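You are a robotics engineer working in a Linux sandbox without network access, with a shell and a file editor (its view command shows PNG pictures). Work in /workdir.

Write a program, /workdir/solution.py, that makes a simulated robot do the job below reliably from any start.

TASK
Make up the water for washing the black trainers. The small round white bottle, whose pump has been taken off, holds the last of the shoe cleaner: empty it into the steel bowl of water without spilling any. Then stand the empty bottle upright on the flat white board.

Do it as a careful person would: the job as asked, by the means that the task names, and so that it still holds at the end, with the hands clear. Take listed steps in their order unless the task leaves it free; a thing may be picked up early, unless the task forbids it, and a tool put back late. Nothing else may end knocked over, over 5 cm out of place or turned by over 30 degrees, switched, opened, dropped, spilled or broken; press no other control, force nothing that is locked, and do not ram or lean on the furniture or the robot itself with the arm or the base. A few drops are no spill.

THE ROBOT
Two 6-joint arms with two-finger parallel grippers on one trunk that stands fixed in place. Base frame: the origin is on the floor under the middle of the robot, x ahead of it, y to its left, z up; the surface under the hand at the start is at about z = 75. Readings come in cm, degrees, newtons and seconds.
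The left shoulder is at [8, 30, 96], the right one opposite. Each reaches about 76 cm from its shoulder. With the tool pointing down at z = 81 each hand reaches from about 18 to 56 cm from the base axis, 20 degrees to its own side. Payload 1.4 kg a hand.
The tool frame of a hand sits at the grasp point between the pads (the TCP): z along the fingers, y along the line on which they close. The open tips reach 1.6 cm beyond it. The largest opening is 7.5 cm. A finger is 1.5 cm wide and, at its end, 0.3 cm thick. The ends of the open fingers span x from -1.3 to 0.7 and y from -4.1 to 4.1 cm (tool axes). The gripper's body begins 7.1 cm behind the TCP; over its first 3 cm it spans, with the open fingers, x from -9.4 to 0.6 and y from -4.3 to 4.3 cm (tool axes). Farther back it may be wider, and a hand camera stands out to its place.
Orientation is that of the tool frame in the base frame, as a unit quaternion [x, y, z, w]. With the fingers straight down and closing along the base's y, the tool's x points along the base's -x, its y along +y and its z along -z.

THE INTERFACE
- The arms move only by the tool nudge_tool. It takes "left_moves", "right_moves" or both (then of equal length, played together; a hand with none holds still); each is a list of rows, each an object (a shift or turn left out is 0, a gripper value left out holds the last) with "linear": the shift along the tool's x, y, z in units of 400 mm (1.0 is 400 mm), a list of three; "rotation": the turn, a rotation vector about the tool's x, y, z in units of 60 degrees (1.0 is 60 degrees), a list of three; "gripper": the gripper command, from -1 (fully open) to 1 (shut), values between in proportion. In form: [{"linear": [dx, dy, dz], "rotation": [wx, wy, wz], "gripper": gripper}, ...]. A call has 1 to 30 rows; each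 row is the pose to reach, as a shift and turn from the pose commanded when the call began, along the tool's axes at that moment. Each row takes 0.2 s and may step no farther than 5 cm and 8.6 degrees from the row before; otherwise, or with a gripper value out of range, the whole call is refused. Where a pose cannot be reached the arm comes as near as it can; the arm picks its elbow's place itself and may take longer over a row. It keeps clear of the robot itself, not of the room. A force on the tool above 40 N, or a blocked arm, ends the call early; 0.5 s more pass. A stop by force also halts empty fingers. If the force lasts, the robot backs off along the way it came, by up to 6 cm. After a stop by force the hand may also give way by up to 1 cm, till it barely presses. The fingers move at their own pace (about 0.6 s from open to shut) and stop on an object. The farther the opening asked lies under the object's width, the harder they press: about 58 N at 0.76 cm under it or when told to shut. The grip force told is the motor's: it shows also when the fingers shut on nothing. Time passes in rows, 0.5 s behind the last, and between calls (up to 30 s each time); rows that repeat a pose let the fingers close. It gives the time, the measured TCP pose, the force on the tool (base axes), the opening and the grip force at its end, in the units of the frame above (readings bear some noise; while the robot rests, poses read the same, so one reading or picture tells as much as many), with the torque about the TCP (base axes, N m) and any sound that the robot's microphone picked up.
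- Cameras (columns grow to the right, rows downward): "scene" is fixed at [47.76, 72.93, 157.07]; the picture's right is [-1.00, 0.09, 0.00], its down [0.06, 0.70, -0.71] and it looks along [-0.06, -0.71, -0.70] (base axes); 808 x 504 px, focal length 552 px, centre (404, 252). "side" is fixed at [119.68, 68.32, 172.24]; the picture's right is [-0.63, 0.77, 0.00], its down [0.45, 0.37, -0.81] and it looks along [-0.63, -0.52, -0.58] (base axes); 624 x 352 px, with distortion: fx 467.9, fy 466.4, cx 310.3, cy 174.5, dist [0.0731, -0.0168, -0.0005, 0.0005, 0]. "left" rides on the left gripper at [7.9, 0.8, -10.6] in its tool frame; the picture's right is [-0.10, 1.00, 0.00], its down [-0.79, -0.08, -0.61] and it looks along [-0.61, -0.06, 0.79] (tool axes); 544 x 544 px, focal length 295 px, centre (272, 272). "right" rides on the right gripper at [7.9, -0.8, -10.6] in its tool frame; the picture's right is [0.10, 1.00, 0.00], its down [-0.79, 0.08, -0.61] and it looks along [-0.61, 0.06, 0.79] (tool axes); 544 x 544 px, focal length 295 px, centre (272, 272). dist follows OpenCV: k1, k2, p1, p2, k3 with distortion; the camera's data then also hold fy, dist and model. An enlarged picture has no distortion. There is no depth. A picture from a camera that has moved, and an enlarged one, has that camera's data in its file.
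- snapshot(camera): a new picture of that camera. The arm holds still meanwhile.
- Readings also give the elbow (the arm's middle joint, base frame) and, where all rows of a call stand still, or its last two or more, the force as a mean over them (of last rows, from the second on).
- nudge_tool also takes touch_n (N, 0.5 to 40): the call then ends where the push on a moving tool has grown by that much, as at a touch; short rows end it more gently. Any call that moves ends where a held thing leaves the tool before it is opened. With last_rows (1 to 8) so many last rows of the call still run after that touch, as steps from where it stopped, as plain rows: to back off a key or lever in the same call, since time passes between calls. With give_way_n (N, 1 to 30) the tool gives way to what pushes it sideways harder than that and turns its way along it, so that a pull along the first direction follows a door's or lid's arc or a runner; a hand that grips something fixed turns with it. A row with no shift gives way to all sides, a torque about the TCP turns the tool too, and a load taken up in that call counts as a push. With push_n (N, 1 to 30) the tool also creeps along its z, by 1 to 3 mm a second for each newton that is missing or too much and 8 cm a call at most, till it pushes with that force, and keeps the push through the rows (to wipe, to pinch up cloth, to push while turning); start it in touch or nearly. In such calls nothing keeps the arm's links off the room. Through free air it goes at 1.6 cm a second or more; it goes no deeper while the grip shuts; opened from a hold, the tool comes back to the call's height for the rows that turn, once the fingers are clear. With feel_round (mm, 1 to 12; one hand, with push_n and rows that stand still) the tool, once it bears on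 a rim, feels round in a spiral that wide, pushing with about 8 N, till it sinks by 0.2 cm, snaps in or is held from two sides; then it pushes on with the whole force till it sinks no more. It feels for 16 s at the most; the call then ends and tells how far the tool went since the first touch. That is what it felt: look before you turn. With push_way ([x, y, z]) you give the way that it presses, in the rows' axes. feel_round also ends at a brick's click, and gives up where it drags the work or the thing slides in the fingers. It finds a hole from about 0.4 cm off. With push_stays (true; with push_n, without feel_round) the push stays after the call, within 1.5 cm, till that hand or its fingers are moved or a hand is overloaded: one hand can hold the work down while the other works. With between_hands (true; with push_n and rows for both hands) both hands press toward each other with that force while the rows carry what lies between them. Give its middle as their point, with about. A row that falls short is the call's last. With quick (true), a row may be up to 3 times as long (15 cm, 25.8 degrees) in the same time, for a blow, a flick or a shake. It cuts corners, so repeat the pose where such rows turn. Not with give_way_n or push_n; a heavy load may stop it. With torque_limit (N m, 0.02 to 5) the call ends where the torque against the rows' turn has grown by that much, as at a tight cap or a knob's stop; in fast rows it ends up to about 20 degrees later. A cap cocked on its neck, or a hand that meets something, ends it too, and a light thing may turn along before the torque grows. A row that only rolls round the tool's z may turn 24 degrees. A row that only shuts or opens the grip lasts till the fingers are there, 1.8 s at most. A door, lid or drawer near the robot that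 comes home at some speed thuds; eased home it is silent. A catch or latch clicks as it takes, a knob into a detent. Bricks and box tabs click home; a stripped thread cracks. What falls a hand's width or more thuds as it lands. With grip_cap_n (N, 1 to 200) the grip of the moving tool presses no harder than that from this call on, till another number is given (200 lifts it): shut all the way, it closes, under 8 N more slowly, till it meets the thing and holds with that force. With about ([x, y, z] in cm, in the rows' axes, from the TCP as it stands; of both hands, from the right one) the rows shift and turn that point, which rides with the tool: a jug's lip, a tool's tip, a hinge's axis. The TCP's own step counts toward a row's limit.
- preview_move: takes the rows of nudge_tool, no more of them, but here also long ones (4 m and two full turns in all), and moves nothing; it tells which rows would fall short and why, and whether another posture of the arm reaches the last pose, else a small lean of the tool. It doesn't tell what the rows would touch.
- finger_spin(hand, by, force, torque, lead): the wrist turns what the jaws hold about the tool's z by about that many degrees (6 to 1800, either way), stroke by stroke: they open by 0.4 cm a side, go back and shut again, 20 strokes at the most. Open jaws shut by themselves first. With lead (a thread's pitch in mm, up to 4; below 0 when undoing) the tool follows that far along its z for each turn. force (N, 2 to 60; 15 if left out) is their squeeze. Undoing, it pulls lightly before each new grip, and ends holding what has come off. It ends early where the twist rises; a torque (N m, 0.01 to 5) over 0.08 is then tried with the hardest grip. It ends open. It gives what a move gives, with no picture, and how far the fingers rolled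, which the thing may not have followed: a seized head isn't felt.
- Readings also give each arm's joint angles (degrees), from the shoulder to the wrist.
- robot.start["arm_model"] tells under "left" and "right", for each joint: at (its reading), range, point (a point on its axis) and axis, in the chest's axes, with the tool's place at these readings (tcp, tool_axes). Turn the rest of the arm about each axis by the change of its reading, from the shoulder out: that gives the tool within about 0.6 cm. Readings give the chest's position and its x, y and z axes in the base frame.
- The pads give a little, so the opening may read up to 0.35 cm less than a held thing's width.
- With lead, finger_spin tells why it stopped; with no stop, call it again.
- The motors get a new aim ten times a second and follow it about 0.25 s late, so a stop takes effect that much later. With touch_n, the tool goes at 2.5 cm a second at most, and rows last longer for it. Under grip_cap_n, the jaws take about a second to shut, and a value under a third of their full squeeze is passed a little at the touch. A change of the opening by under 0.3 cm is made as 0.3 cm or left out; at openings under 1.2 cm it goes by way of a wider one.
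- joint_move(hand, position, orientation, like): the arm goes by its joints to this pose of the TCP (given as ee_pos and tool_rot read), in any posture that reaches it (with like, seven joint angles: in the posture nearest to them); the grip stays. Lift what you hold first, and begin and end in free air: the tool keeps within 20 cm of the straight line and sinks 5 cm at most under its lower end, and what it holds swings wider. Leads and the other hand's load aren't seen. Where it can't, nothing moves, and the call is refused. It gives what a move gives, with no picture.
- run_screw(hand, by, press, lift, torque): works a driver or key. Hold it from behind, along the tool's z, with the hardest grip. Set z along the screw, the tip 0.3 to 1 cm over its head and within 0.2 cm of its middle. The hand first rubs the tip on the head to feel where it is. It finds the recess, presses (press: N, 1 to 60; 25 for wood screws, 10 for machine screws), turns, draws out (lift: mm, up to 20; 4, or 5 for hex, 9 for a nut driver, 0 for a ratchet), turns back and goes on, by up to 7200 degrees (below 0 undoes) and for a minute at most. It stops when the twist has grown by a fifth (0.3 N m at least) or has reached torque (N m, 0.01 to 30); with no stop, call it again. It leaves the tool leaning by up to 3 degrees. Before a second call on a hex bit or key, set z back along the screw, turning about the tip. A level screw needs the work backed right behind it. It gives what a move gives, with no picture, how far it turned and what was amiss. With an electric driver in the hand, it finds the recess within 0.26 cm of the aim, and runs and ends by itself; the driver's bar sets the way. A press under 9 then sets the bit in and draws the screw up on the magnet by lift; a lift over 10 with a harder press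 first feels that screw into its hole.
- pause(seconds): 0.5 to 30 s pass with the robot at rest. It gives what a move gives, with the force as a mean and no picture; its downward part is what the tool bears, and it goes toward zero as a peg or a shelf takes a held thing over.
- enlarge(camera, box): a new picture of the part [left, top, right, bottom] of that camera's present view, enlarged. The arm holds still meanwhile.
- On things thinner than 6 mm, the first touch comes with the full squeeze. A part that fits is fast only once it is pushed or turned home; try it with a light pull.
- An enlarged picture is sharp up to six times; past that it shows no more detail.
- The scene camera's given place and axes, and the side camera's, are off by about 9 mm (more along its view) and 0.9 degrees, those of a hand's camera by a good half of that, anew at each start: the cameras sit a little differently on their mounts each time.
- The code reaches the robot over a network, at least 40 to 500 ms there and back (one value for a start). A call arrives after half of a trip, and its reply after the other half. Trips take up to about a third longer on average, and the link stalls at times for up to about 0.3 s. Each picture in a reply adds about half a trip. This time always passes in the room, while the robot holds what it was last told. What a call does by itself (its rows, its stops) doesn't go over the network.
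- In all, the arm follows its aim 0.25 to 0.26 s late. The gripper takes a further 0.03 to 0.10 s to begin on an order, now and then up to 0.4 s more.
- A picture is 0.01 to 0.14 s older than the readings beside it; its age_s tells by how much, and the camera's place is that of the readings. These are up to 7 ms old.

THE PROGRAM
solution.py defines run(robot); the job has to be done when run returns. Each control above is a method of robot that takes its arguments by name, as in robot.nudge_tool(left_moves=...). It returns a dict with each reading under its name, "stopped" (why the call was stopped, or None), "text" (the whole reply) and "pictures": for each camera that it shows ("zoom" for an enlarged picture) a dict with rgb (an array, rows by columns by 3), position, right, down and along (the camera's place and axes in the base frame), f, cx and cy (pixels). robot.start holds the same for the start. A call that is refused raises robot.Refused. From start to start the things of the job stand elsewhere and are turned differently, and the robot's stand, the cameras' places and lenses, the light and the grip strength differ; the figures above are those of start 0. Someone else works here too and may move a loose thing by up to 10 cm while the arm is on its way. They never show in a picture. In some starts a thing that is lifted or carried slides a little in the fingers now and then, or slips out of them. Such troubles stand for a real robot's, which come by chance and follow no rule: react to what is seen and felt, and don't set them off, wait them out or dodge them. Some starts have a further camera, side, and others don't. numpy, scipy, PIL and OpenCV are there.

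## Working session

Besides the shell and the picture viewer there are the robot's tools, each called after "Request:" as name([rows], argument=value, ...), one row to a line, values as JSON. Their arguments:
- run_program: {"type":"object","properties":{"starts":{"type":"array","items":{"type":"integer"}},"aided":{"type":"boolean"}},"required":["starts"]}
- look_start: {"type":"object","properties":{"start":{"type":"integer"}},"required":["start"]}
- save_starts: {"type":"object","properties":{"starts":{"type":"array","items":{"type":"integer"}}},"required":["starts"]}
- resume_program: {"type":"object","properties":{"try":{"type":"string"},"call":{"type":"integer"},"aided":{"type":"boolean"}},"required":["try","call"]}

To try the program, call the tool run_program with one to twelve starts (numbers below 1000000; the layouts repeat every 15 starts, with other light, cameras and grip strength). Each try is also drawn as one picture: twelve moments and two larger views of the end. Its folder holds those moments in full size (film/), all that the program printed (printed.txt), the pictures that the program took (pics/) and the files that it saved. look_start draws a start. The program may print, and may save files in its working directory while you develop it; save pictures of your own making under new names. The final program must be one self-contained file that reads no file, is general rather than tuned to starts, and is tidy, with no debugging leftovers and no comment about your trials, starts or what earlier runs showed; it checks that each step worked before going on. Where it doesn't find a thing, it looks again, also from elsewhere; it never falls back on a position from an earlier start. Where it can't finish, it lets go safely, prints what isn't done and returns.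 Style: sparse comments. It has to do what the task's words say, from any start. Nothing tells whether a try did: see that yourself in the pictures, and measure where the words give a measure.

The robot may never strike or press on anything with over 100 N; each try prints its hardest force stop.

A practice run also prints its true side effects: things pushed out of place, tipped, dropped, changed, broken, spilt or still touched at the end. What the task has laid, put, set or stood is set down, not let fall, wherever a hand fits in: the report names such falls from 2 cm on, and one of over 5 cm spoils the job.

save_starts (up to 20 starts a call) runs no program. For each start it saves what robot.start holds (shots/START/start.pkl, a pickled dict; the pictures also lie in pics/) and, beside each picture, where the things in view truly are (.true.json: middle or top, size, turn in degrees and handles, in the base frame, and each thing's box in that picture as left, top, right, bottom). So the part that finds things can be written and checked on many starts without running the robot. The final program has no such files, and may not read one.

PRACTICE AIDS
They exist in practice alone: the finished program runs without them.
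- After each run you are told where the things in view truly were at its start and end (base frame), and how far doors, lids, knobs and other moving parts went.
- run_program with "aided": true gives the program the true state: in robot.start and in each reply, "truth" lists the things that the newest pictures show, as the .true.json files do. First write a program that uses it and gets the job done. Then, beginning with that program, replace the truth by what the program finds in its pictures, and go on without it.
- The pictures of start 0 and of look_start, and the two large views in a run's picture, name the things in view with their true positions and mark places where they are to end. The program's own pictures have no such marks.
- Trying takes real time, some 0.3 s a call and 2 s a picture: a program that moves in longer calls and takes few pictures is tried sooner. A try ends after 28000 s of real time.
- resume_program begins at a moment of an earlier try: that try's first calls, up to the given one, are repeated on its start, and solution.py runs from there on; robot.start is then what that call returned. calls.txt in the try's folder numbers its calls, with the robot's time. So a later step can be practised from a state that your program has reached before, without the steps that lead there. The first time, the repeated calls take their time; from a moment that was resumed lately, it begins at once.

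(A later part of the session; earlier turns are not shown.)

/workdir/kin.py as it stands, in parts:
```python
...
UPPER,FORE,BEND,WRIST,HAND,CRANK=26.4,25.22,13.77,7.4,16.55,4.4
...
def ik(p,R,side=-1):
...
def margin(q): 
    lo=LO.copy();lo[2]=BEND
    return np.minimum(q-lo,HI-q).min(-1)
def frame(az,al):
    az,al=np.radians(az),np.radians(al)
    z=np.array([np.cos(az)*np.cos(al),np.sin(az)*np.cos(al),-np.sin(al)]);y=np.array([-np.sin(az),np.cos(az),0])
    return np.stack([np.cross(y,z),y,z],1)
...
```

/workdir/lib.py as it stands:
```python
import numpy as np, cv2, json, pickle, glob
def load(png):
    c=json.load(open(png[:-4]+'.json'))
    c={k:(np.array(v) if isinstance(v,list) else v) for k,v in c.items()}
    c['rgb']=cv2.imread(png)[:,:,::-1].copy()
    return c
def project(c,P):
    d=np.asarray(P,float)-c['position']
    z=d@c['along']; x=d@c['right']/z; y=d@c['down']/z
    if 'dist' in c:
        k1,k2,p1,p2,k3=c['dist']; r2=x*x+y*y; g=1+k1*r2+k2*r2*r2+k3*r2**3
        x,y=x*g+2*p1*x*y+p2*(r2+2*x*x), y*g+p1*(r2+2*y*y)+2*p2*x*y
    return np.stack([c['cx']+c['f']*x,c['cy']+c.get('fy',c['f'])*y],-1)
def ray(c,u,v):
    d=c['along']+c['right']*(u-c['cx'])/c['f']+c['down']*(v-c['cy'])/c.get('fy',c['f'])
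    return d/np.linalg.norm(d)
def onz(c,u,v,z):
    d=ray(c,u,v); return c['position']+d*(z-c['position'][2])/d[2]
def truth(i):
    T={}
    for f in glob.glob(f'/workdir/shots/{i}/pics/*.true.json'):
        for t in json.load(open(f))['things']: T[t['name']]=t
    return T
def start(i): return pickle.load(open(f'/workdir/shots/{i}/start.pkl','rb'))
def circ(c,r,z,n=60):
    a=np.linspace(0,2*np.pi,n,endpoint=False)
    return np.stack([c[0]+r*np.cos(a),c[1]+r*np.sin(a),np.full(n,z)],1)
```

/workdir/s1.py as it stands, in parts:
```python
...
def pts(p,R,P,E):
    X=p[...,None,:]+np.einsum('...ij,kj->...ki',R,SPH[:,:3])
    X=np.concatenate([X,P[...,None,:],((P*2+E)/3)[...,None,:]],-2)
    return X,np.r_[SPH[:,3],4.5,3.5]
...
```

View /workdir/v/m1.png

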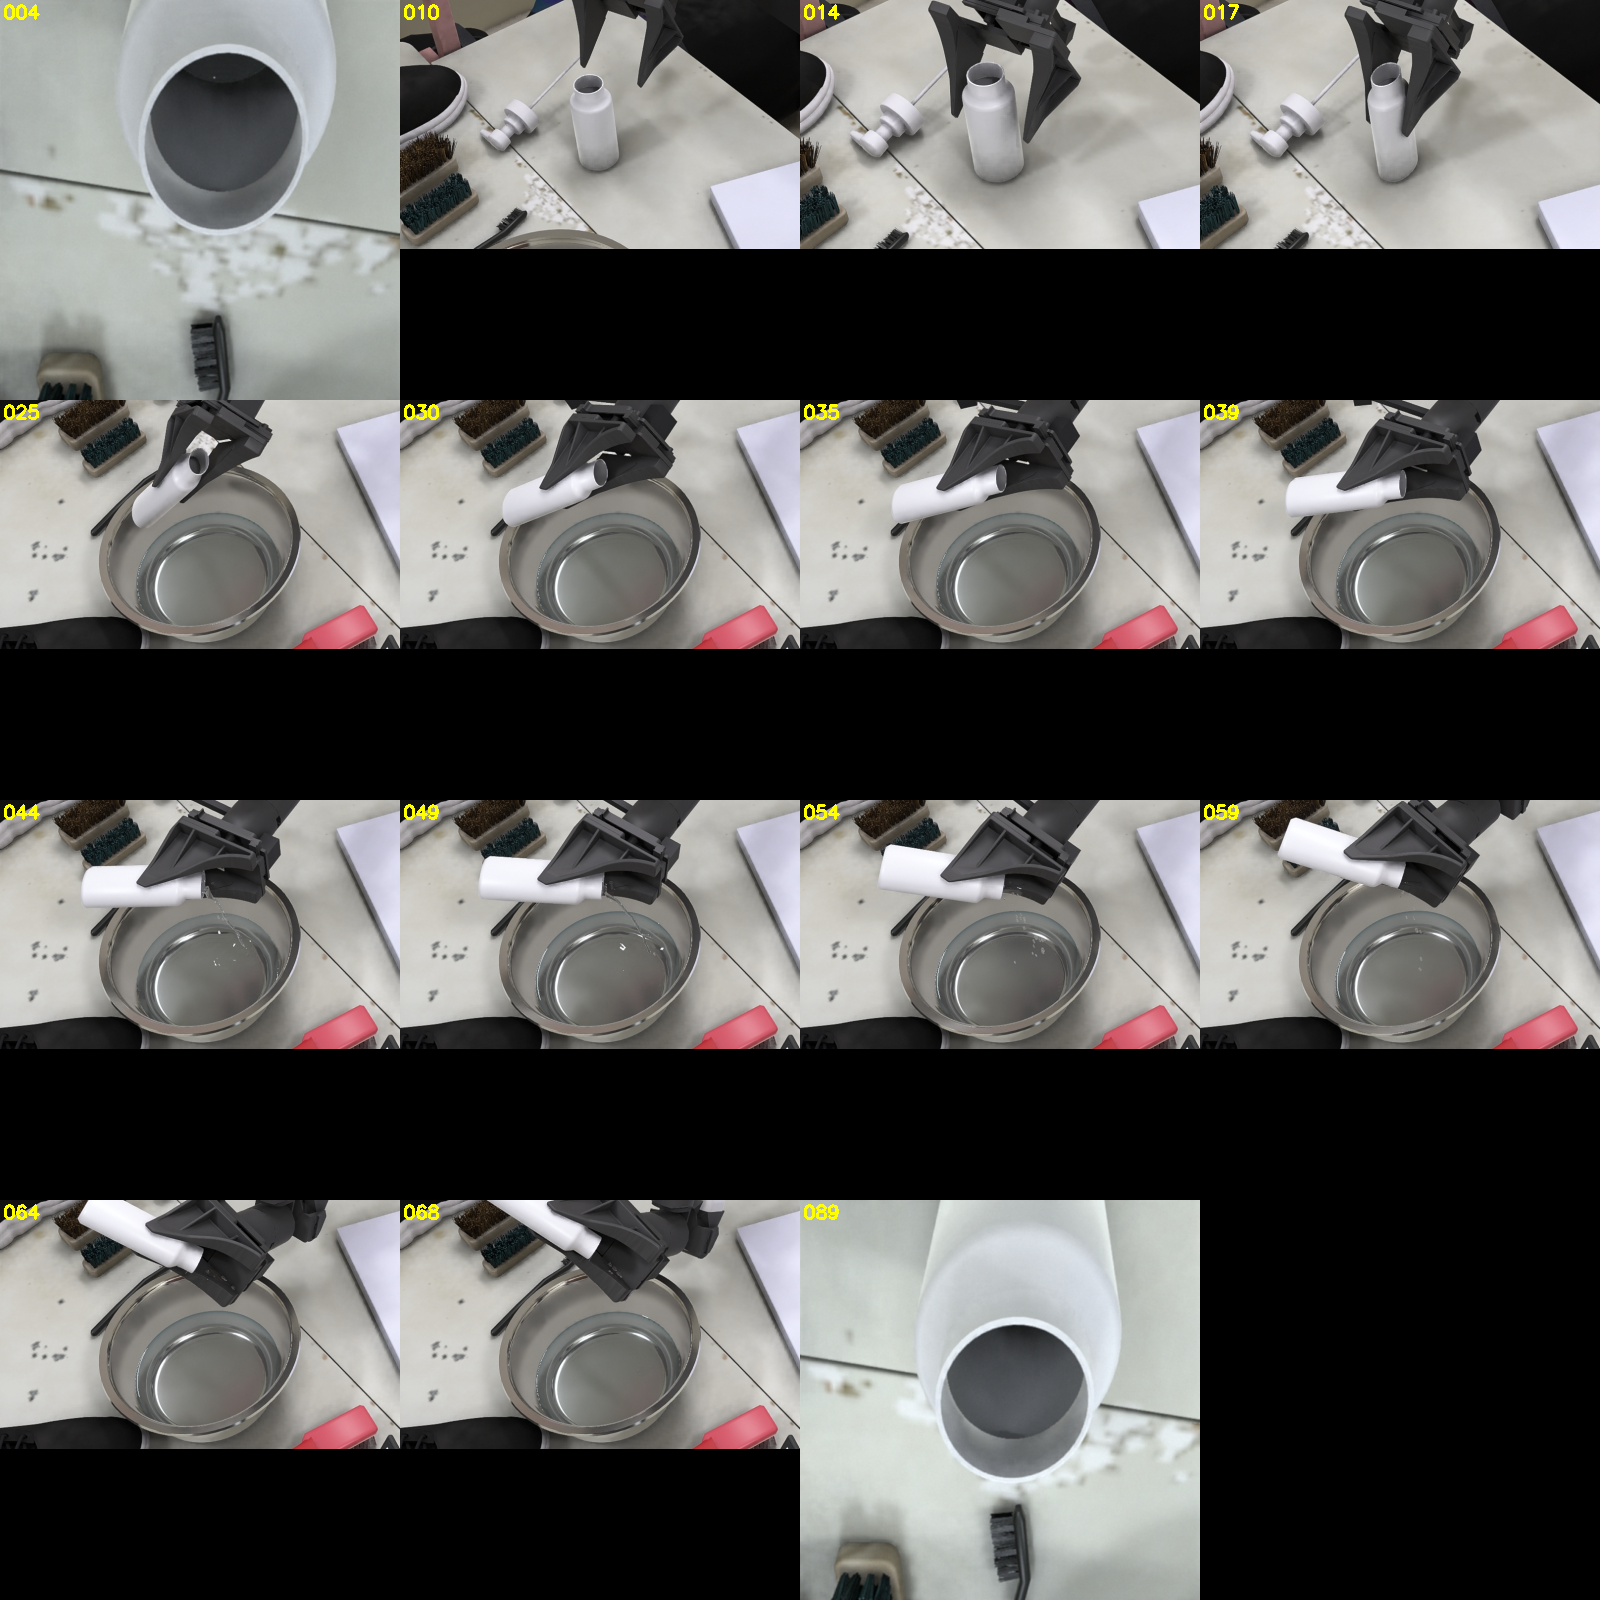

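View /workdir/v/m.png

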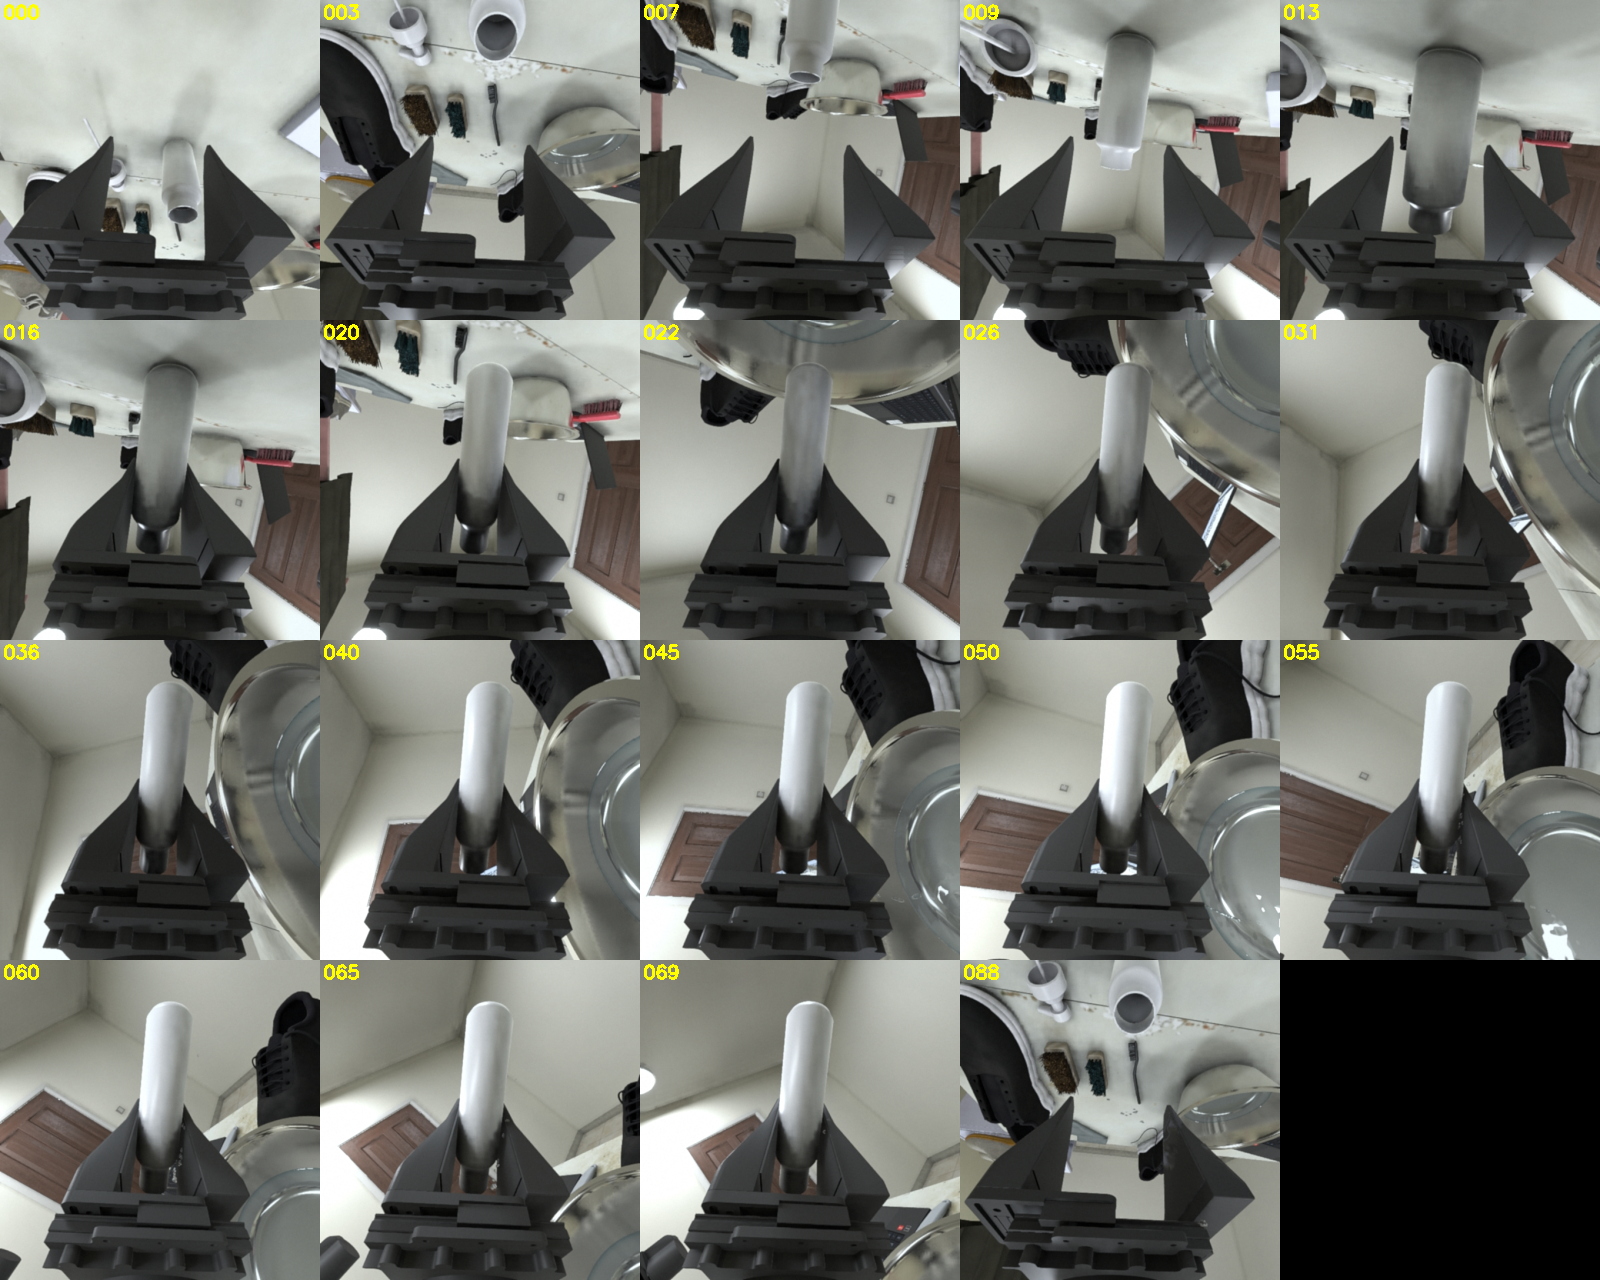

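```bash
cd /workdir; cat > t.py <<'E'
from lib import *
from s1 import *
P='runs/004_start5/pics/'
a=cv2.imread(P+'049_zoom.png')[50:400,150:650];b=cv2.imread(P+'064_zoom.png')[0:350,150:650];c=cv2.imread(P+'088_right.png')[200:500,280:544]
c=cv2.resize(c,(308,350))
top=np.hstack([a,b,cv2.convertScaleAbs(c,alpha=2)])
z=load('runs/002_start2/pics/001_zoom.png');s=start(2)
p=np.array(s['right_ee_pos']);R=Rot.from_quat(s['right_tool_rot']).as_matrix()
q,d,E,Pp=ik(p,R);X,r=pts(p,R,Pp,E)
im=cv2.convertScaleAbs(cv2.resize(z['rgb'][:,:,::-1],None,fx=2,fy=2),alpha=1.6)
off=np.array([39.2,44.1])*1246/3489
for x,rr in zip(X,r):
    u=(project(z,x)+off)*2; cv2.circle(im,tuple(u.astype(int)),int(2*rr*z['f']/((x-z['position'])@z['along'])),(0,255,255),1)
cv2.imwrite('v/t.png',np.vstack([top,im[:800,200:200+top.shape[1]]]))
E
python3 t.py
```

```text
(no output)
```

View /workdir/v/t.png

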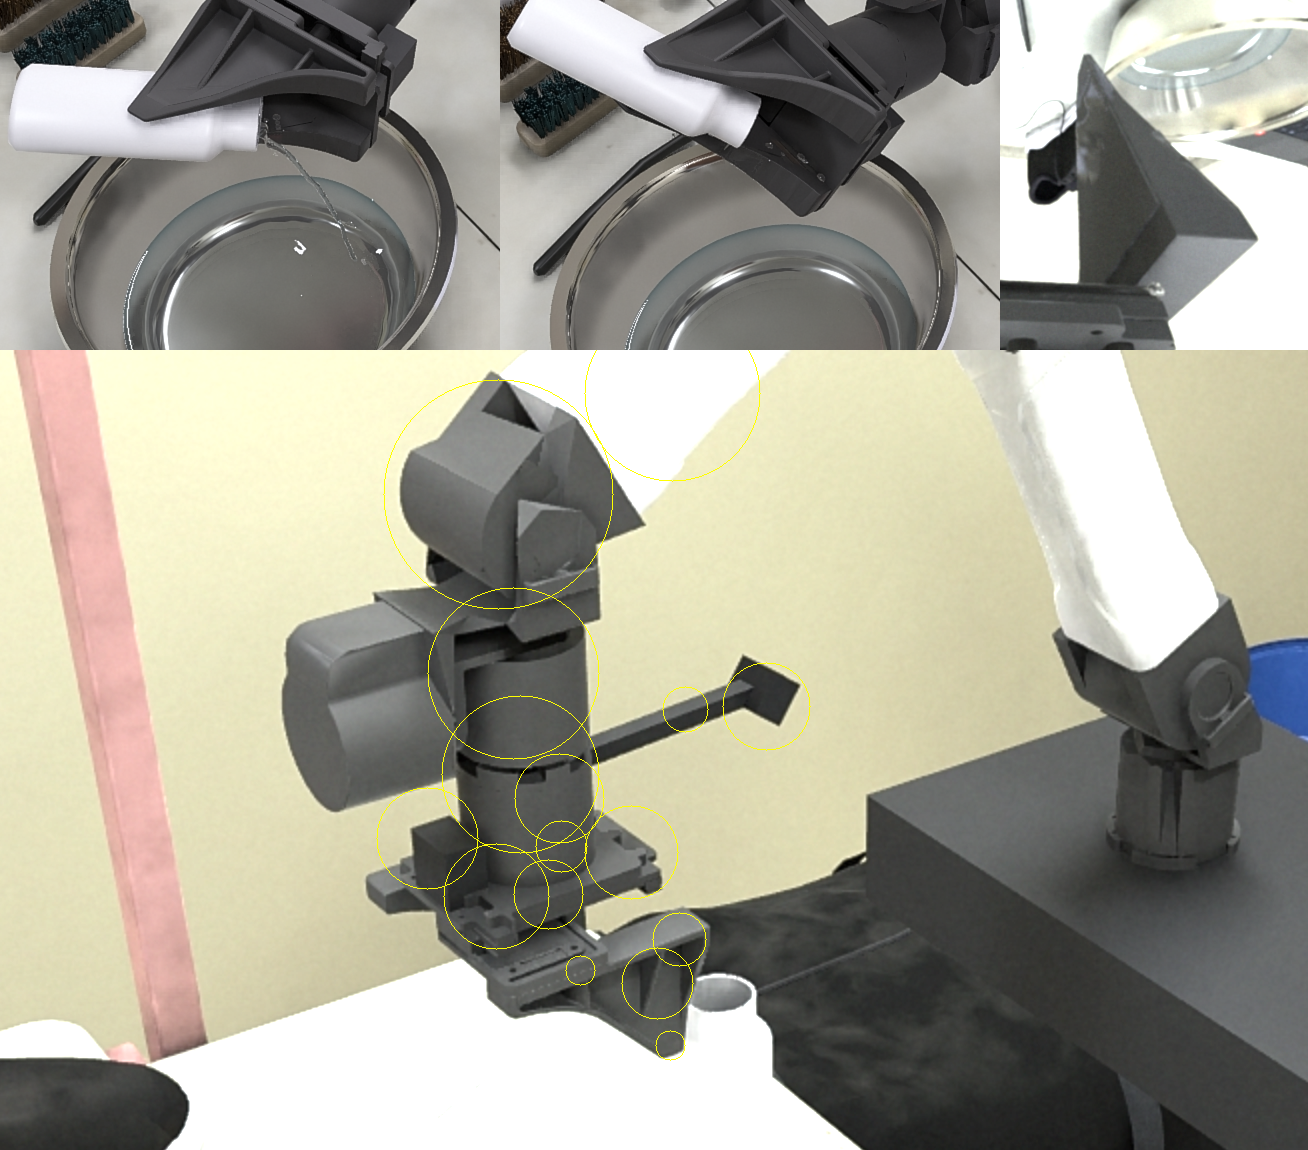

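```bash
cd /workdir; cat > s3.py <<'E'
from kin import *
from lib import *
SPH=np.array([[0,3.9,1,0.7],[-1,4.7,-2.5,1.6],[0,5.2,-4.5,1.2],[-4,5,-3.8,1.5],[-8,5.3,-5,1.3],[-1,3,-7.6,2],[-7.5,3,-7.6,2.2]])
SPH=np.vstack([SPH,SPH*[1,-1,1,1],[[-4.4,0,-11.5,3.3],[-4.4,0,-16.5,3.5],[8.5,-.8,-11.3,1.8],[4,-.4,-11.7,1]]])
def pts(p,R,q,P,E):
    X=p[...,None,:]+np.einsum('...ij,kj->...ki',R,SPH[:,:3])
    W=p-HAND*R[...,2]-CRANK*R[...,0]
    ro=np.radians(q[...,5:6]); a6=R[...,0]*np.cos(ro)-R[...,1]*np.sin(ro)
    X=np.concatenate([X,np.stack([P,(P*2+E)/3,W-6*a6],-2)],-2)
    return X,np.r_[SPH[:,3],4.5,3.5,4]
def clear(X,r,bowl):
    c=X[...,2]-75-r
    d=np.abs(X-[6,0,80])-[12.5,42,7.5]; pl=np.linalg.norm(np.maximum(d,0),axis=-1)+np.minimum(d.max(-1),0)-r
    dr=np.hypot(X[...,0]-bowl[0],X[...,1]-bowl[1])-11.3; dz=X[...,2]-84.6
    b=np.hypot(np.maximum(dr,0),np.maximum(dz,0))+np.minimum(np.maximum(dr,dz),0)-r
    return np.minimum(np.minimum(c,pl),b).min(-1)
def top(az,al): return frame(az,al)*[-1,-1,1]
def rng(ok,st=5):
    s=''
    for k,a in enumerate(ok):
        if k==0 or ok[k-1]!=a-st: s+=f'[{a}'
        if k==len(ok)-1 or ok[k+1]!=a+st: s+=f'..{a}]'
    return s
if __name__=='__main__':
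  for r in (22,26,30,35,40,45,50,53,56,58,60,62,64):
    out=[]
    for al in (20,30,40,50,60):
        ok=[]
        for az in range(0,360,5):
            R=top(az,al);g=np.array([6+r*.9397,-30+r*.342,82.]);R=top(az+20,al)
            p=np.array([g,g+[0,0,8]]);RR=np.array([R]*2)
            q,d,E,P=ik(p,RR);X,rr=pts(p,RR,q,P,E)
            if margin(q).min()>4 and clear(X,rr,[200,0]).min()>1: ok.append(az)
        out.append(f'{al}:{rng(ok)}')
    print(r,' '.join(out))
  Rs=Rot.random(400000,random_state=1).as_matrix()
  for bowl in ([63.7,-4.4],[68.7,0.6],[73.7,-4.4],[78.,0]):
   for al in (30,40,50):
    u=np.array([np.cos(np.radians(al)),0,-np.sin(np.radians(al))])
    U=Rs@u; tilt=np.degrees(np.arccos(U[:,2]))
    e=np.array([bowl[0]-6,bowl[1]+30]);e/=np.linalg.norm(e)
    s=''
    for mz in (86,88,90,94):
        m=np.array([*(bowl-2*e),mz]);p=m-5.3*U
        q,d,E,P=ik(p,Rs);X,r=pts(p,Rs,q,P,E)
        ok=(margin(q)>4)&(clear(X,r,bowl)>1.5)
        if not ok.any(): s+=' none';continue
        s+=f' | {mz}: {tilt[ok].min():.0f}..{tilt[ok].max():.0f}'
    print(bowl,al,s)
E
python3 s3.py
```

```text
22 20: 30:[70..105] 40:[70..115][245..250] 50:[70..135][225..250] 60:[70..250]
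26 20: 30:[45..100][260..275] 40:[40..110][250..280] 50:[45..125][235..280] 60:[45..150][210..280]
30 20: 30:[45..95][265..290] 40:[45..105][255..295] 50:[45..115][245..315] 60:[50..130][230..310]
35 20: 30:[50..90][270..310] 40:[50..95][265..310] 50:[50..105][255..310] 60:[55..115][245..305]
40 20: 30:[55..85][275..305] 40:[55..90][270..305] 50:[55..95][265..305] 60:[55..105][255..305]
45 20: 30:[60..80][280..300] 40:[55..85][275..305] 50:[55..90][270..305] 60:[55..95][265..305]
50 20: 30:[60..80][280..300] 40:[60..80][280..300] 50:[60..80][280..300] 60:[60..80][280..300]
53 20: 30:[60..75][285..300] 40:[60..75][285..300] 50:[60..75][285..300] 60:[60..75][285..300]
56 20: 30:[65..70][290..295] 40:[60..70][290..300] 50:[60..70][290..300] 60:[60..65][295..300]
58 20: 30:[65..65][295..295] 40:[60..65][295..300] 50:[60..60][300..300] 60:[60..60][300..300]
60 20: 30:[65..65][295..295] 40:[60..60][300..300] 50: 60:
62 20: 30: 40: 50: 60:
64 20: 30: 40: 50: 60:
[63.7, -4.4] 30  | 86: 107..114 | 88: 98..126 | 90: 83..139 | 94: 17..166
[63.7, -4.4] 40  none | 88: 94..112 | 90: 82..124 | 94: 13..153
[63.7, -4.4] 50  none | 88: 86..97 | 90: 78..111 | 94: 7..140
[68.7, 0.6] 30  none | 88: 106..126 | 90: 91..139 | 94: 42..166
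[68.7, 0.6] 40  none | 88: 103..112 | 90: 89..124 | 94: 37..153
[68.7, 0.6] 50  none none | 90: 88..111 | 94: 38..140
[73.7, -4.4] 30  none | 88: 109..125 | 90: 93..139 | 94: 49..166
[73.7, -4.4] 40  none | 88: 107..110 | 90: 92..124 | 94: 47..153
[73.7, -4.4] 50  none none | 90: 91..111 | 94: 49..140
[78.0, 0] 30  none none | 90: 103..126 | 94: 66..165
[78.0, 0] 40  none none | 90: 114..116 | 94: 72..139
[78.0, 0] 50  none none none none
```

```bash
cd /workdir; mkdir -p src; cat > src/a_head.py <<'E'
"""Empty the cleaner bottle into the steel bowl, then stand it on the white board.

Lengths are in cm and angles in degrees, in the base frame unless a name says otherwise.
"""
import itertools

import cv2
import numpy as np
from scipy import ndimage
from scipy.optimize import least_squares
from scipy.spatial.transform import Rotation, Slerp

UP = np.array([0.0, 0.0, 1.0])
TABLE = 75.0
BOTTLE_H, BODY_H, BODY_R, NECK_R, BORE_R = 12.35, 9.7, 2.45, 1.62, 1.48
BOWL_H, BOWL_R, BOWL_INNER_R = 9.6, 11.2, 10.2
BOARD_HALF, BOARD_H = np.array([15.0, 9.5]), 2.2

GRIP_H = 7.6
GRIP_PITCH = 50.0
GRIP_N = 12.0
POUR_TILT = 135.0


class Trouble(Exception):
    """A step failed and cannot be repeated."""


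def unit(v):
    return v / np.linalg.norm(v, axis=-1, keepdims=True)


def heading(angle):
    a = np.radians(angle)
    return np.stack([np.cos(a), np.sin(a), 0 * a], -1)


def angle_between(a, b):
    return np.degrees(np.arccos(np.clip((unit(a) * unit(b)).sum(-1), -1, 1)))


def turn_between(a, b):
    """The smallest rotation that takes direction a to direction b."""
    return Rotation.align_vectors([b], [a])[0].as_matrix()


def at_height(xy, z):
    xy = np.asarray(xy, float)[..., :2]
    return np.concatenate([xy, np.full(xy.shape[:-1] + (1,), z)], -1)


E
cat > src/b_kin.py <<'E'
# ---------------------------------------------------------------- kinematics
# Joints: swing, shoulder, elbow, wrist pitch, wrist yaw, roll; all zero with the arm straight up.

ARM_BASE = {"left": np.array([6.0, 30.0, 96.0]), "right": np.array([6.0, -30.0, 96.0])}
SHOULDER, UPPER, FORE, WRIST, HAND, CRANK = 2.0, 26.4, 25.22, 7.4, 16.55, 4.4
Q_MIN = np.array([-148.0, -88.0, 6.0, -74.0, -80.0, -118.0])
Q_MAX = np.array([148.0, 118.0, 161.0, 101.5, 80.0, 118.0])
STAND_MIDDLE, STAND_HALF = np.array([6.0, 0.0, 80.0]), np.array([12.5, 42.0, 7.5])

# Balls (x, y, z, radius) that fill the hand and its camera, in the tool frame.
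_HALF_HAND = np.array([[-0.3, 3.9, 0.9, 1.0], [-1, 4.7, -2.5, 1.6], [0, 5.2, -4.5, 1.2], [-4, 5, -3.8, 1.5],
                       [-8, 5.3, -5, 1.3], [-1, 3, -7.6, 2.0], [-7.5, 3, -7.6, 2.2]])
HAND_BALLS = np.vstack([_HALF_HAND, _HALF_HAND * [1, -1, 1, 1],
                        [[-4.4, 0, -5.6, 2.0], [-4.4, 0, -11.5, 3.3], [-4.4, 0, -16.5, 3.5],
                         [8.5, 0, -11.3, 2.3], [4, 0, -11.7, 1.2]]])
BALL_RADII = np.r_[HAND_BALLS[:, 3], 4.0, 4.5, 3.6, 3.8, 4.2, 6.0, 4.5, 4.2, 5.0]


def forward(side, q):
    """TCP, tool axes and the centres of the balls that fill the arm."""
    q = np.asarray(q, float)
    out = heading(q[..., 0])
    pitch = np.cumsum(q[..., 1:4], -1)
    a = np.radians(pitch)[..., None]
    links = np.sin(a) * out[..., None, :] + np.cos(a) * UP
    shoulder = ARM_BASE[side] + SHOULDER * out
    elbow = shoulder + UPPER * links[..., 0, :]
    knuckle = elbow + FORE * links[..., 1, :]
    wrist = knuckle + WRIST * links[..., 2, :]
    shape = q.shape[:-1] + (3, 3)
    mount = Rotation.from_euler("ZY", np.stack([q[..., 0], pitch[..., 2]], -1).reshape(-1, 2), degrees=True)
    axes = (mount * Rotation.from_euler("XZ", q[..., 4:].reshape(-1, 2), degrees=True)).as_matrix().reshape(shape)
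    tcp = wrist + HAND * axes[..., 2] + CRANK * axes[..., 0]
    arm = [wrist - 6 * mount.as_matrix().reshape(shape)[..., 0]]
    arm += [knuckle + t * (elbow - knuckle) for t in (0, 0.25, 0.5, 0.75)]
    arm += [elbow + t * (shoulder - elbow) for t in (0, 0.33, 0.66, 1)]
    hand = tcp[..., None, :] + HAND_BALLS[:, :3] @ np.swapaxes(axes, -1, -2)
    return tcp, axes, np.concatenate([hand, np.stack(arm, -2)], -2)


def inverse(side, tcp, axes):
    """Joints for a pose; one that is out of reach comes out with a straight elbow."""
    w = tcp - HAND * axes[..., 2] - CRANK * axes[..., 0] - ARM_BASE[side]
    swing = np.degrees(np.arctan2(w[..., 1], w[..., 0]))
    out, across = (np.einsum("...i,...ij->...j", heading(swing + a), axes) for a in (0, 90))
    pitch = np.arctan2(out[..., 2], axes[..., 2, 2]) % (2 * np.pi)
    r = np.hypot(w[..., 0], w[..., 1]) - SHOULDER - WRIST * np.sin(pitch)
    h = w[..., 2] - WRIST * np.cos(pitch)
    elbow = np.arccos(np.clip((r * r + h * h - UPPER ** 2 - FORE ** 2) / (2 * UPPER * FORE), -1, 1))
    shoulder = np.arctan2(r, h) - np.arctan2(FORE * np.sin(elbow), UPPER + FORE * np.cos(elbow))
    yaw = np.arcsin(np.clip(-across[..., 2], -1, 1))
    roll = np.arctan2(across[..., 0], across[..., 1])
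    return np.degrees(np.stack([np.radians(swing), shoulder, elbow, pitch - shoulder - elbow, yaw, roll], -1))


def joint_room(q):
    return np.minimum(q - Q_MIN, Q_MAX - q)


def box_distance(d):
    return np.linalg.norm(np.maximum(d, 0), axis=-1) + np.minimum(d.max(-1), 0)


def clearance(points, radii, bowl):
    """Room between each ball and the table, the robot's stand and the bowl."""
    room = np.minimum(points[..., 2] - TABLE, box_distance(np.abs(points - STAND_MIDDLE) - STAND_HALF) - 0.5)
    if bowl is not None:
        outside = np.linalg.norm(points[..., :2] - bowl[:2], axis=-1) - BOWL_R
        room = np.minimum(room, box_distance(np.stack([outside, points[..., 2] - TABLE - BOWL_H], -1)))
    return room - radii


def grip_axes(azimuth, pitch=GRIP_PITCH):
    """Fingers slanting down along an azimuth with the camera above them, so the bottle's mouth stays free."""
    out, a = heading(np.asarray(azimuth, float)), np.radians(pitch)
    x, z = np.sin(a) * out + np.cos(a) * UP, np.cos(a) * out - np.sin(a) * UP
    return np.stack([x, np.cross(z, x), z], -1)


def plan_pour(side, q, mouth, axis, bowl, tilts):
    """Postures that tip the bottle (mouth and axis in the tool frame) through the tilts over the bowl."""
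    body = mouth - np.outer([1.5, 5, 8, 11], axis)
    radii = np.r_[BALL_RADII, np.full(len(body), BODY_R + 0.6)]

    def state(q):
        tcp, axes, balls = forward(side, q)
        balls = np.concatenate([balls, tcp[..., None, :] + body @ np.swapaxes(axes, -1, -2)], -2)
        lip, along = tcp + axes @ mouth, axes @ axis
        miss = (lip + 1.5 * along)[..., :2] - bowl[:2]
        return angle_between(along, UP), miss, lip[..., 2], clearance(balls, radii, bowl)

    def cost(q, before, wanted):
        tilt, miss, height, room = state(q)
        return np.concatenate([
            (tilt[..., None] - wanted) * 0.6,
            miss * np.interp(wanted, [0, 30, 70], [0.1, 0.2, 1.0]),
            (height[..., None] - TABLE - BOWL_H) * 0.12,
            np.maximum(2.5 - room, 0) * 4,
            np.maximum(6 - joint_room(q), 0),
            (q - before) * 0.04], -1)

    def slope(q, *args):
        c = cost(q + np.vstack([np.zeros(6), 0.01 * np.eye(6)]), *args)
        return (c[1:] - c[0]).T / 0.01

    path = []
    for wanted in tilts:
        q = least_squares(cost, q, slope, args=(q, wanted), max_nfev=60).x
        path.append(q)
    path = np.array(path)
    tilt, miss, height, room = state(path)
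    return path, tilt, np.linalg.norm(miss, axis=-1), height, room.min(-1)


E
cat > t.py <<'E'
exec(open('src/a_head.py').read()+open('src/b_kin.py').read())
from lib import truth
import time
np.set_printoptions(suppress=True,linewidth=200,precision=1)
q=np.random.uniform([-60,0,20,-50,-70,-100],[60,60,100,60,70,100],(5,6));p,R,B=forward('right',q);print(abs(inverse('right',p,R)-q).max())
for bowl in ([63.7,-4.4],[73.7,-4.4],[78,5]):
 for s in (-1,1):
  bowl=np.array(bowl,float)
  az=np.degrees(np.arctan2(bowl[1]+30,bowl[0]-6));R=grip_axes(az+s*65);p=at_height(ARM_BASE['right']+45*heading(az),96)
  q=inverse('right',p,R);u=R.T@UP;t=time.time()
  path,tilt,miss,h,room=plan_pour('right',q,u*4.75,u,bowl,np.arange(9,136,9))
  print(bowl,s,q,time.time()-t)
  print(np.c_[path,tilt,miss,h,room][::2])
E
python3 t.py
```

```text
9.947598300641403e-14
[63.7 -4.4] -1 [ 41.9  31.2  71.   71.9  39.6 -99.1] 0.21216678619384766
[[  43.8   42.2   67.3   67.3   33.3 -106.3    9.1   15.2   93.     2.5]
 [  40.4   47.4   49.2   80.6   12.9 -112.    27.1   12.7   92.7    2.5]
 [  29.9   58.3   21.9   67.    -6.3 -110.6   45.     0.2   97.9    2.5]
 [  26.8   60.1   21.7   64.5  -22.5 -100.7   63.     0.    95.1    2.5]
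 [  22.9   63.6   21.4   61.4  -40.2  -92.3   81.     0.    91.7    2.5]
 [  18.8   67.5   19.6   57.6  -58.5  -84.5   98.9    0.    90.2    2.5]
 [  15.5   70.7   13.4   49.1  -74.1  -62.9  116.5    0.1   93.     2.5]
 [  13.2   74.    22.8  -19.9  -74.    14.9  133.5    0.6   95.3    2.5]]
[63.7 -4.4] 1 [  5.9  31.2  71.   71.9 -39.6  99.1] 0.24048900604248047
[[  2.4  43.4  66.6  65.5 -32.1 106.8   9.1  15.3  92.2   2.5]
 [  5.7  45.9  52.3  71.8 -10.5 112.   27.1  12.7  92.7   2.5]
 [ 17.2  55.3  30.   58.    3.1 108.1  45.    0.1  97.9   2.5]
 [ 20.1  56.5  30.3  55.1  18.7  96.3  63.    0.   95.1   2.5]
 [ 24.1  59.6  30.3  51.6  36.4  85.9  81.    0.   91.7   2.5]
 [ 28.5  63.4  28.3  47.7  55.2  76.7  98.9   0.   90.2   2.5]
 [ 32.4  66.6  22.5  41.1  74.   61.4 116.7   0.1  93.    2.5]
 [ 34.5  68.8  32.9 -23.7  71.5 -10.9 133.8   0.4  95.3   2.5]]
[73.7 -4.4] -1 [ 38.7  31.2  71.   71.9  39.6 -99.1] 0.16125273704528809
[[  35.8   57.8   49.6   64.4   44.8 -112.     8.9   17.6   91.4    2.5]
 [  36.1   71.6   30.    83.8   56.8 -112.1   27.    16.4   90.3    2.5]
 [  36.1   82.2   17.8   95.7   71.7 -112.5   44.9   15.7   89.7    2.4]
 [  34.1   82.3   20.    97.2   77.5 -115.1   53.    15.5   89.7    2.4]
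 [  34.1   78.3   30.8   99.3   80.4 -117.4   62.1   16.7   88.8    2.3]
 [  34.5   73.5   45.   101.6   82.3 -119.1   72.3   19.3   87.1    2.1]
 [  35.    70.2   54.9  103.6   83.1 -121.    80.1   21.7   85.8    2. ]
 [  35.9   66.    66.   106.    84.  -122.7   88.2   24.8   85.1    1.8]]
[73.7 -4.4] 1 [  2.7  31.2  71.   71.9 -39.6  99.1] 0.2812778949737549
[[  5.4  52.6  52.8  58.  -28.9 112.    9.   16.9  91.4   2.5]
 [  4.1  59.3  34.6  61.1 -11.5 112.   27.1  14.1  92.1   2.5]
 [ 12.9  71.8  12.   42.9  -8.4 112.2  45.6   3.3  97.8   2.5]
 [ 15.3  77.3  12.   25.6   5.8 105.8  63.    0.   95.1   2.5]
 [ 16.6  78.2  12.   21.3  14.3  84.6  81.    0.   92.7   2.5]
 [ 18.8  79.7  12.   14.4  22.1  61.7  98.9   0.   90.5   2.5]
 [ 21.3  78.3  12.    6.   26.7  37.5 116.9   0.1  93.1   2.5]
 [ 24.5  79.4  12.   -9.   31.4  10.6 134.8   0.1  95.5   2.5]]
[78.  5.] -1 [ 43.9  31.2  71.   71.9  39.6 -99.1] 0.22165226936340332
[[  40.1   62.8   42.7   53.5   44.4 -112.1    9.5   21.9   91.4    2.5]
 [  36.7   75.5   30.    40.7   57.7 -112.1   26.7   20.2   90.4    2.5]
 [  33.8   73.    11.9   39.2    9.2 -112.6   47.    10.5   97.6    2.5]
 [  29.    80.2   11.8   17.7  -16.9 -112.6   65.1    5.9   95.     2.5]
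 [  26.    85.    11.8   -0.9  -34.6 -101.5   81.     4.9   94.5    2.5]
 [  26.    85.8   11.8  -11.   -34.8  -77.7   98.8    4.9   94.4    3. ]
 [  26.1   85.8   11.8  -20.   -29.3  -55.   116.7    5.1   95.     3. ]
 [  26.2   85.8   11.7  -27.   -20.   -33.8  134.6    5.5   95.7    2.5]]
[78.  5.] 1 [  7.9  31.2  71.   71.9 -39.6  99.1] 0.16652345657348633
[[ 12.8  60.2  42.3  55.5 -33.4 112.    9.1  21.3  91.4   2.5]
 [ 11.3  64.3  35.9  45.6 -21.  109.3  27.   18.   90.3   2.5]
 [ 18.1  72.9  11.9  39.7  -8.5 112.6  47.   10.5  97.6   2.5]
 [ 22.8  80.2  11.8  17.7  16.8 112.6  65.1   5.9  95.    2.5]
 [ 25.8  85.   11.8  -0.9  34.6 101.5  81.    4.9  94.5   2.5]
 [ 25.9  85.8  11.8 -11.   34.8  77.7  98.8   4.9  94.4   3. ]
 [ 25.7  85.8  11.8 -20.   29.3  55.  116.7   5.1  95.    3. ]
 [ 25.6  85.8  11.7 -27.   20.   33.8 134.6   5.5  95.7   2.5]]
```

```bash
cd /workdir; ls . src runs; python3 - <<'E'
s=open('src/b_kin.py').read()
i=s.index('def plan_pour')
s=s[:i]+'''def bottle_balls(tcp, axes, held):
    """Centres of the balls that fill a bottle held as (mouth, axis) in the tool frame."""
    mouth, axis = held
    return tcp[..., None, :] + (mouth - np.outer([1.5, 4.5, 7.5, 10], axis)) @ np.swapaxes(axes, -1, -2)


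def plan_pour(side, roll_sign, held, bowl, tilts):
    """Postures that tip the held bottle through the tilts with its mouth low over the bowl's middle."""
    mouth, axis = held
    radii = np.r_[BALL_RADII, np.full(4, BODY_R + 0.8)]

    def state(q):
        tcp, axes, balls = forward(side, q)
        balls = np.concatenate([balls, bottle_balls(tcp, axes, held)], -2)
        lip, along = tcp + axes @ mouth, axes @ axis
        miss = (lip + 1.5 * along)[..., :2] - bowl[:2]
        return angle_between(along, UP), miss, lip[..., 2], clearance(balls, radii, bowl)

    def cost(q, before, wanted):
        tilt, miss, height, room = state(q)
        return np.concatenate([
            (tilt[..., None] - wanted) * 0.6, miss, (height[..., None] - TABLE - BOWL_H) * 0.12,
            np.maximum(2.8 - room, 0) * 4, np.maximum(7 - joint_room(q), 0),
            q[..., 4:5] * 0.08, np.maximum(20 - roll_sign * q[..., 5:], 0) * 0.2, (q - before) * 0.03], -1)

    def slope(q, *args):
        c = cost(q + np.vstack([np.zeros(6), 0.01 * np.eye(6)]), *args)
        return (c[1:] - c[0]).T / 0.01

    out = bowl[:2] - ARM_BASE[side][:2]
    q, path = np.array([np.degrees(np.arctan2(out[1], out[0])), 62, 30, 30, 0, 105 * roll_sign]), []
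    for wanted in tilts:
        q = least_squares(cost, q, slope, args=(q, wanted), max_nfev=80).x
        path.append(q)
    path = np.array(path)
    tilt, miss, height, room = state(path)
    return path, tilt, np.linalg.norm(miss, axis=-1), height, room.min(-1)


'''
open('src/b_kin.py','w').write(s)
E
cat > t.py <<'E'
exec(open('src/a_head.py').read()+open('src/b_kin.py').read())
import time
np.set_printoptions(suppress=True,linewidth=200,precision=1)
for bowl in ([54,-10],[63.7,-4.4],[73.7,-4.4],[78,5]):
 for s in (-1,):
  bowl=np.array(bowl,float)
  u=grip_axes(0).T@UP;t=time.time()
  path,tilt,miss,h,room=plan_pour('right',s,(u*4.75,u),bowl,np.arange(55,136,8))
  print(bowl,s,time.time()-t)
  print(np.c_[path,tilt,miss,h,room][::2])
E
python3 t.py
```

```text
.:
e1.py
k.tmp
kin.py
lib.py
mm.py
mont.py
mot.py
ov.py
pics
runs
s1.py
s2.py
s3.py
shots
solution.py
src
start0
t.py
v

runs:
002_start2
003_start5
004_start5

src:
a_head.py
b_kin.py
[ 54. -10.] -1 0.11359429359436035
[[ 31.3  37.6  57.   55.   -1.7 -77.6  55.    0.1  96.4   2.8]
 [ 29.7  37.8  62.4  39.6  -1.5 -53.2  71.    0.   93.9   2.8]
 [ 27.2  36.5  72.6  20.1  -0.8 -30.9  87.    0.   91.2   2.8]
 [ 25.7  31.9  87.4  -4.2  -0.4 -19.8 102.9   0.   91.1   2.8]
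 [ 25.7  28.1 100.3 -29.8  -0.  -19.8 118.9   0.   93.6   2.8]
 [ 25.8  30.  108.6 -56.5   0.3 -19.8 134.9   0.   95.8   2.8]]
[63.7 -4.4] -1 0.09476089477539062
[[ 31.6  53.3  40.7  39.9   0.1 -95.   55.1   0.1  96.4   2.8]
 [ 31.2  55.3  41.8  30.4  -0.8 -74.5  71.    0.   93.9   2.8]
 [ 29.8  57.2  42.6  21.5  -0.8 -51.7  87.    0.   91.6   2.8]
 [ 27.8  55.   49.7   7.6  -0.2 -30.5 102.9   0.   91.1   2.8]
 [ 26.5  49.4  63.  -13.7   0.1 -19.8 118.9   0.1  93.6   2.8]
 [ 26.6  48.5  74.  -40.5   0.4 -19.8 134.9   0.   95.8   2.8]]
[73.7 -4.4] -1 0.11336684226989746
[[  26.9   75.1   13.    30.2   -0.8 -111.2   55.7    0.8   96.3    2.8]
 [  26.8   78.6   13.    18.7   -3.2  -96.8   71.     0.1   94.2    2.8]
 [  27.1   80.9   13.     8.    -1.3  -80.7   87.     0.    93.1    2.8]
 [  26.4   82.1   13.     1.2   -0.9  -61.1  103.     0.    91.6    2.8]
 [  25.4   79.1   15.3   -5.1    0.9  -42.4  118.9    0.1   93.8    2.8]
 [  23.4   74.    24.6  -17.6    1.   -22.7  134.9    0.1   95.9    2.8]]
[78.  5.] -1 0.11179184913635254
[[  30.9   77.4   12.7   24.1   -7.1 -112.4   59.7    7.2   95.6    2.7]
 [  27.9   82.5   12.7    5.8  -23.4 -111.1   71.6    5.2   95.6    2.8]
 [  27.7   85.2   12.7   -5.2  -26.2  -93.    87.     5.1   94.1    2.8]
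 [  27.7   85.3   12.7  -13.2  -25.3  -73.3  102.9    5.1   94.5    3. ]
 [  27.4   85.3   12.7  -20.5  -21.6  -53.8  118.8    5.3   95.     3. ]
 [  27.1   84.8   12.7  -26.4  -15.6  -34.9  134.8    5.6   96.     2.8]]
```

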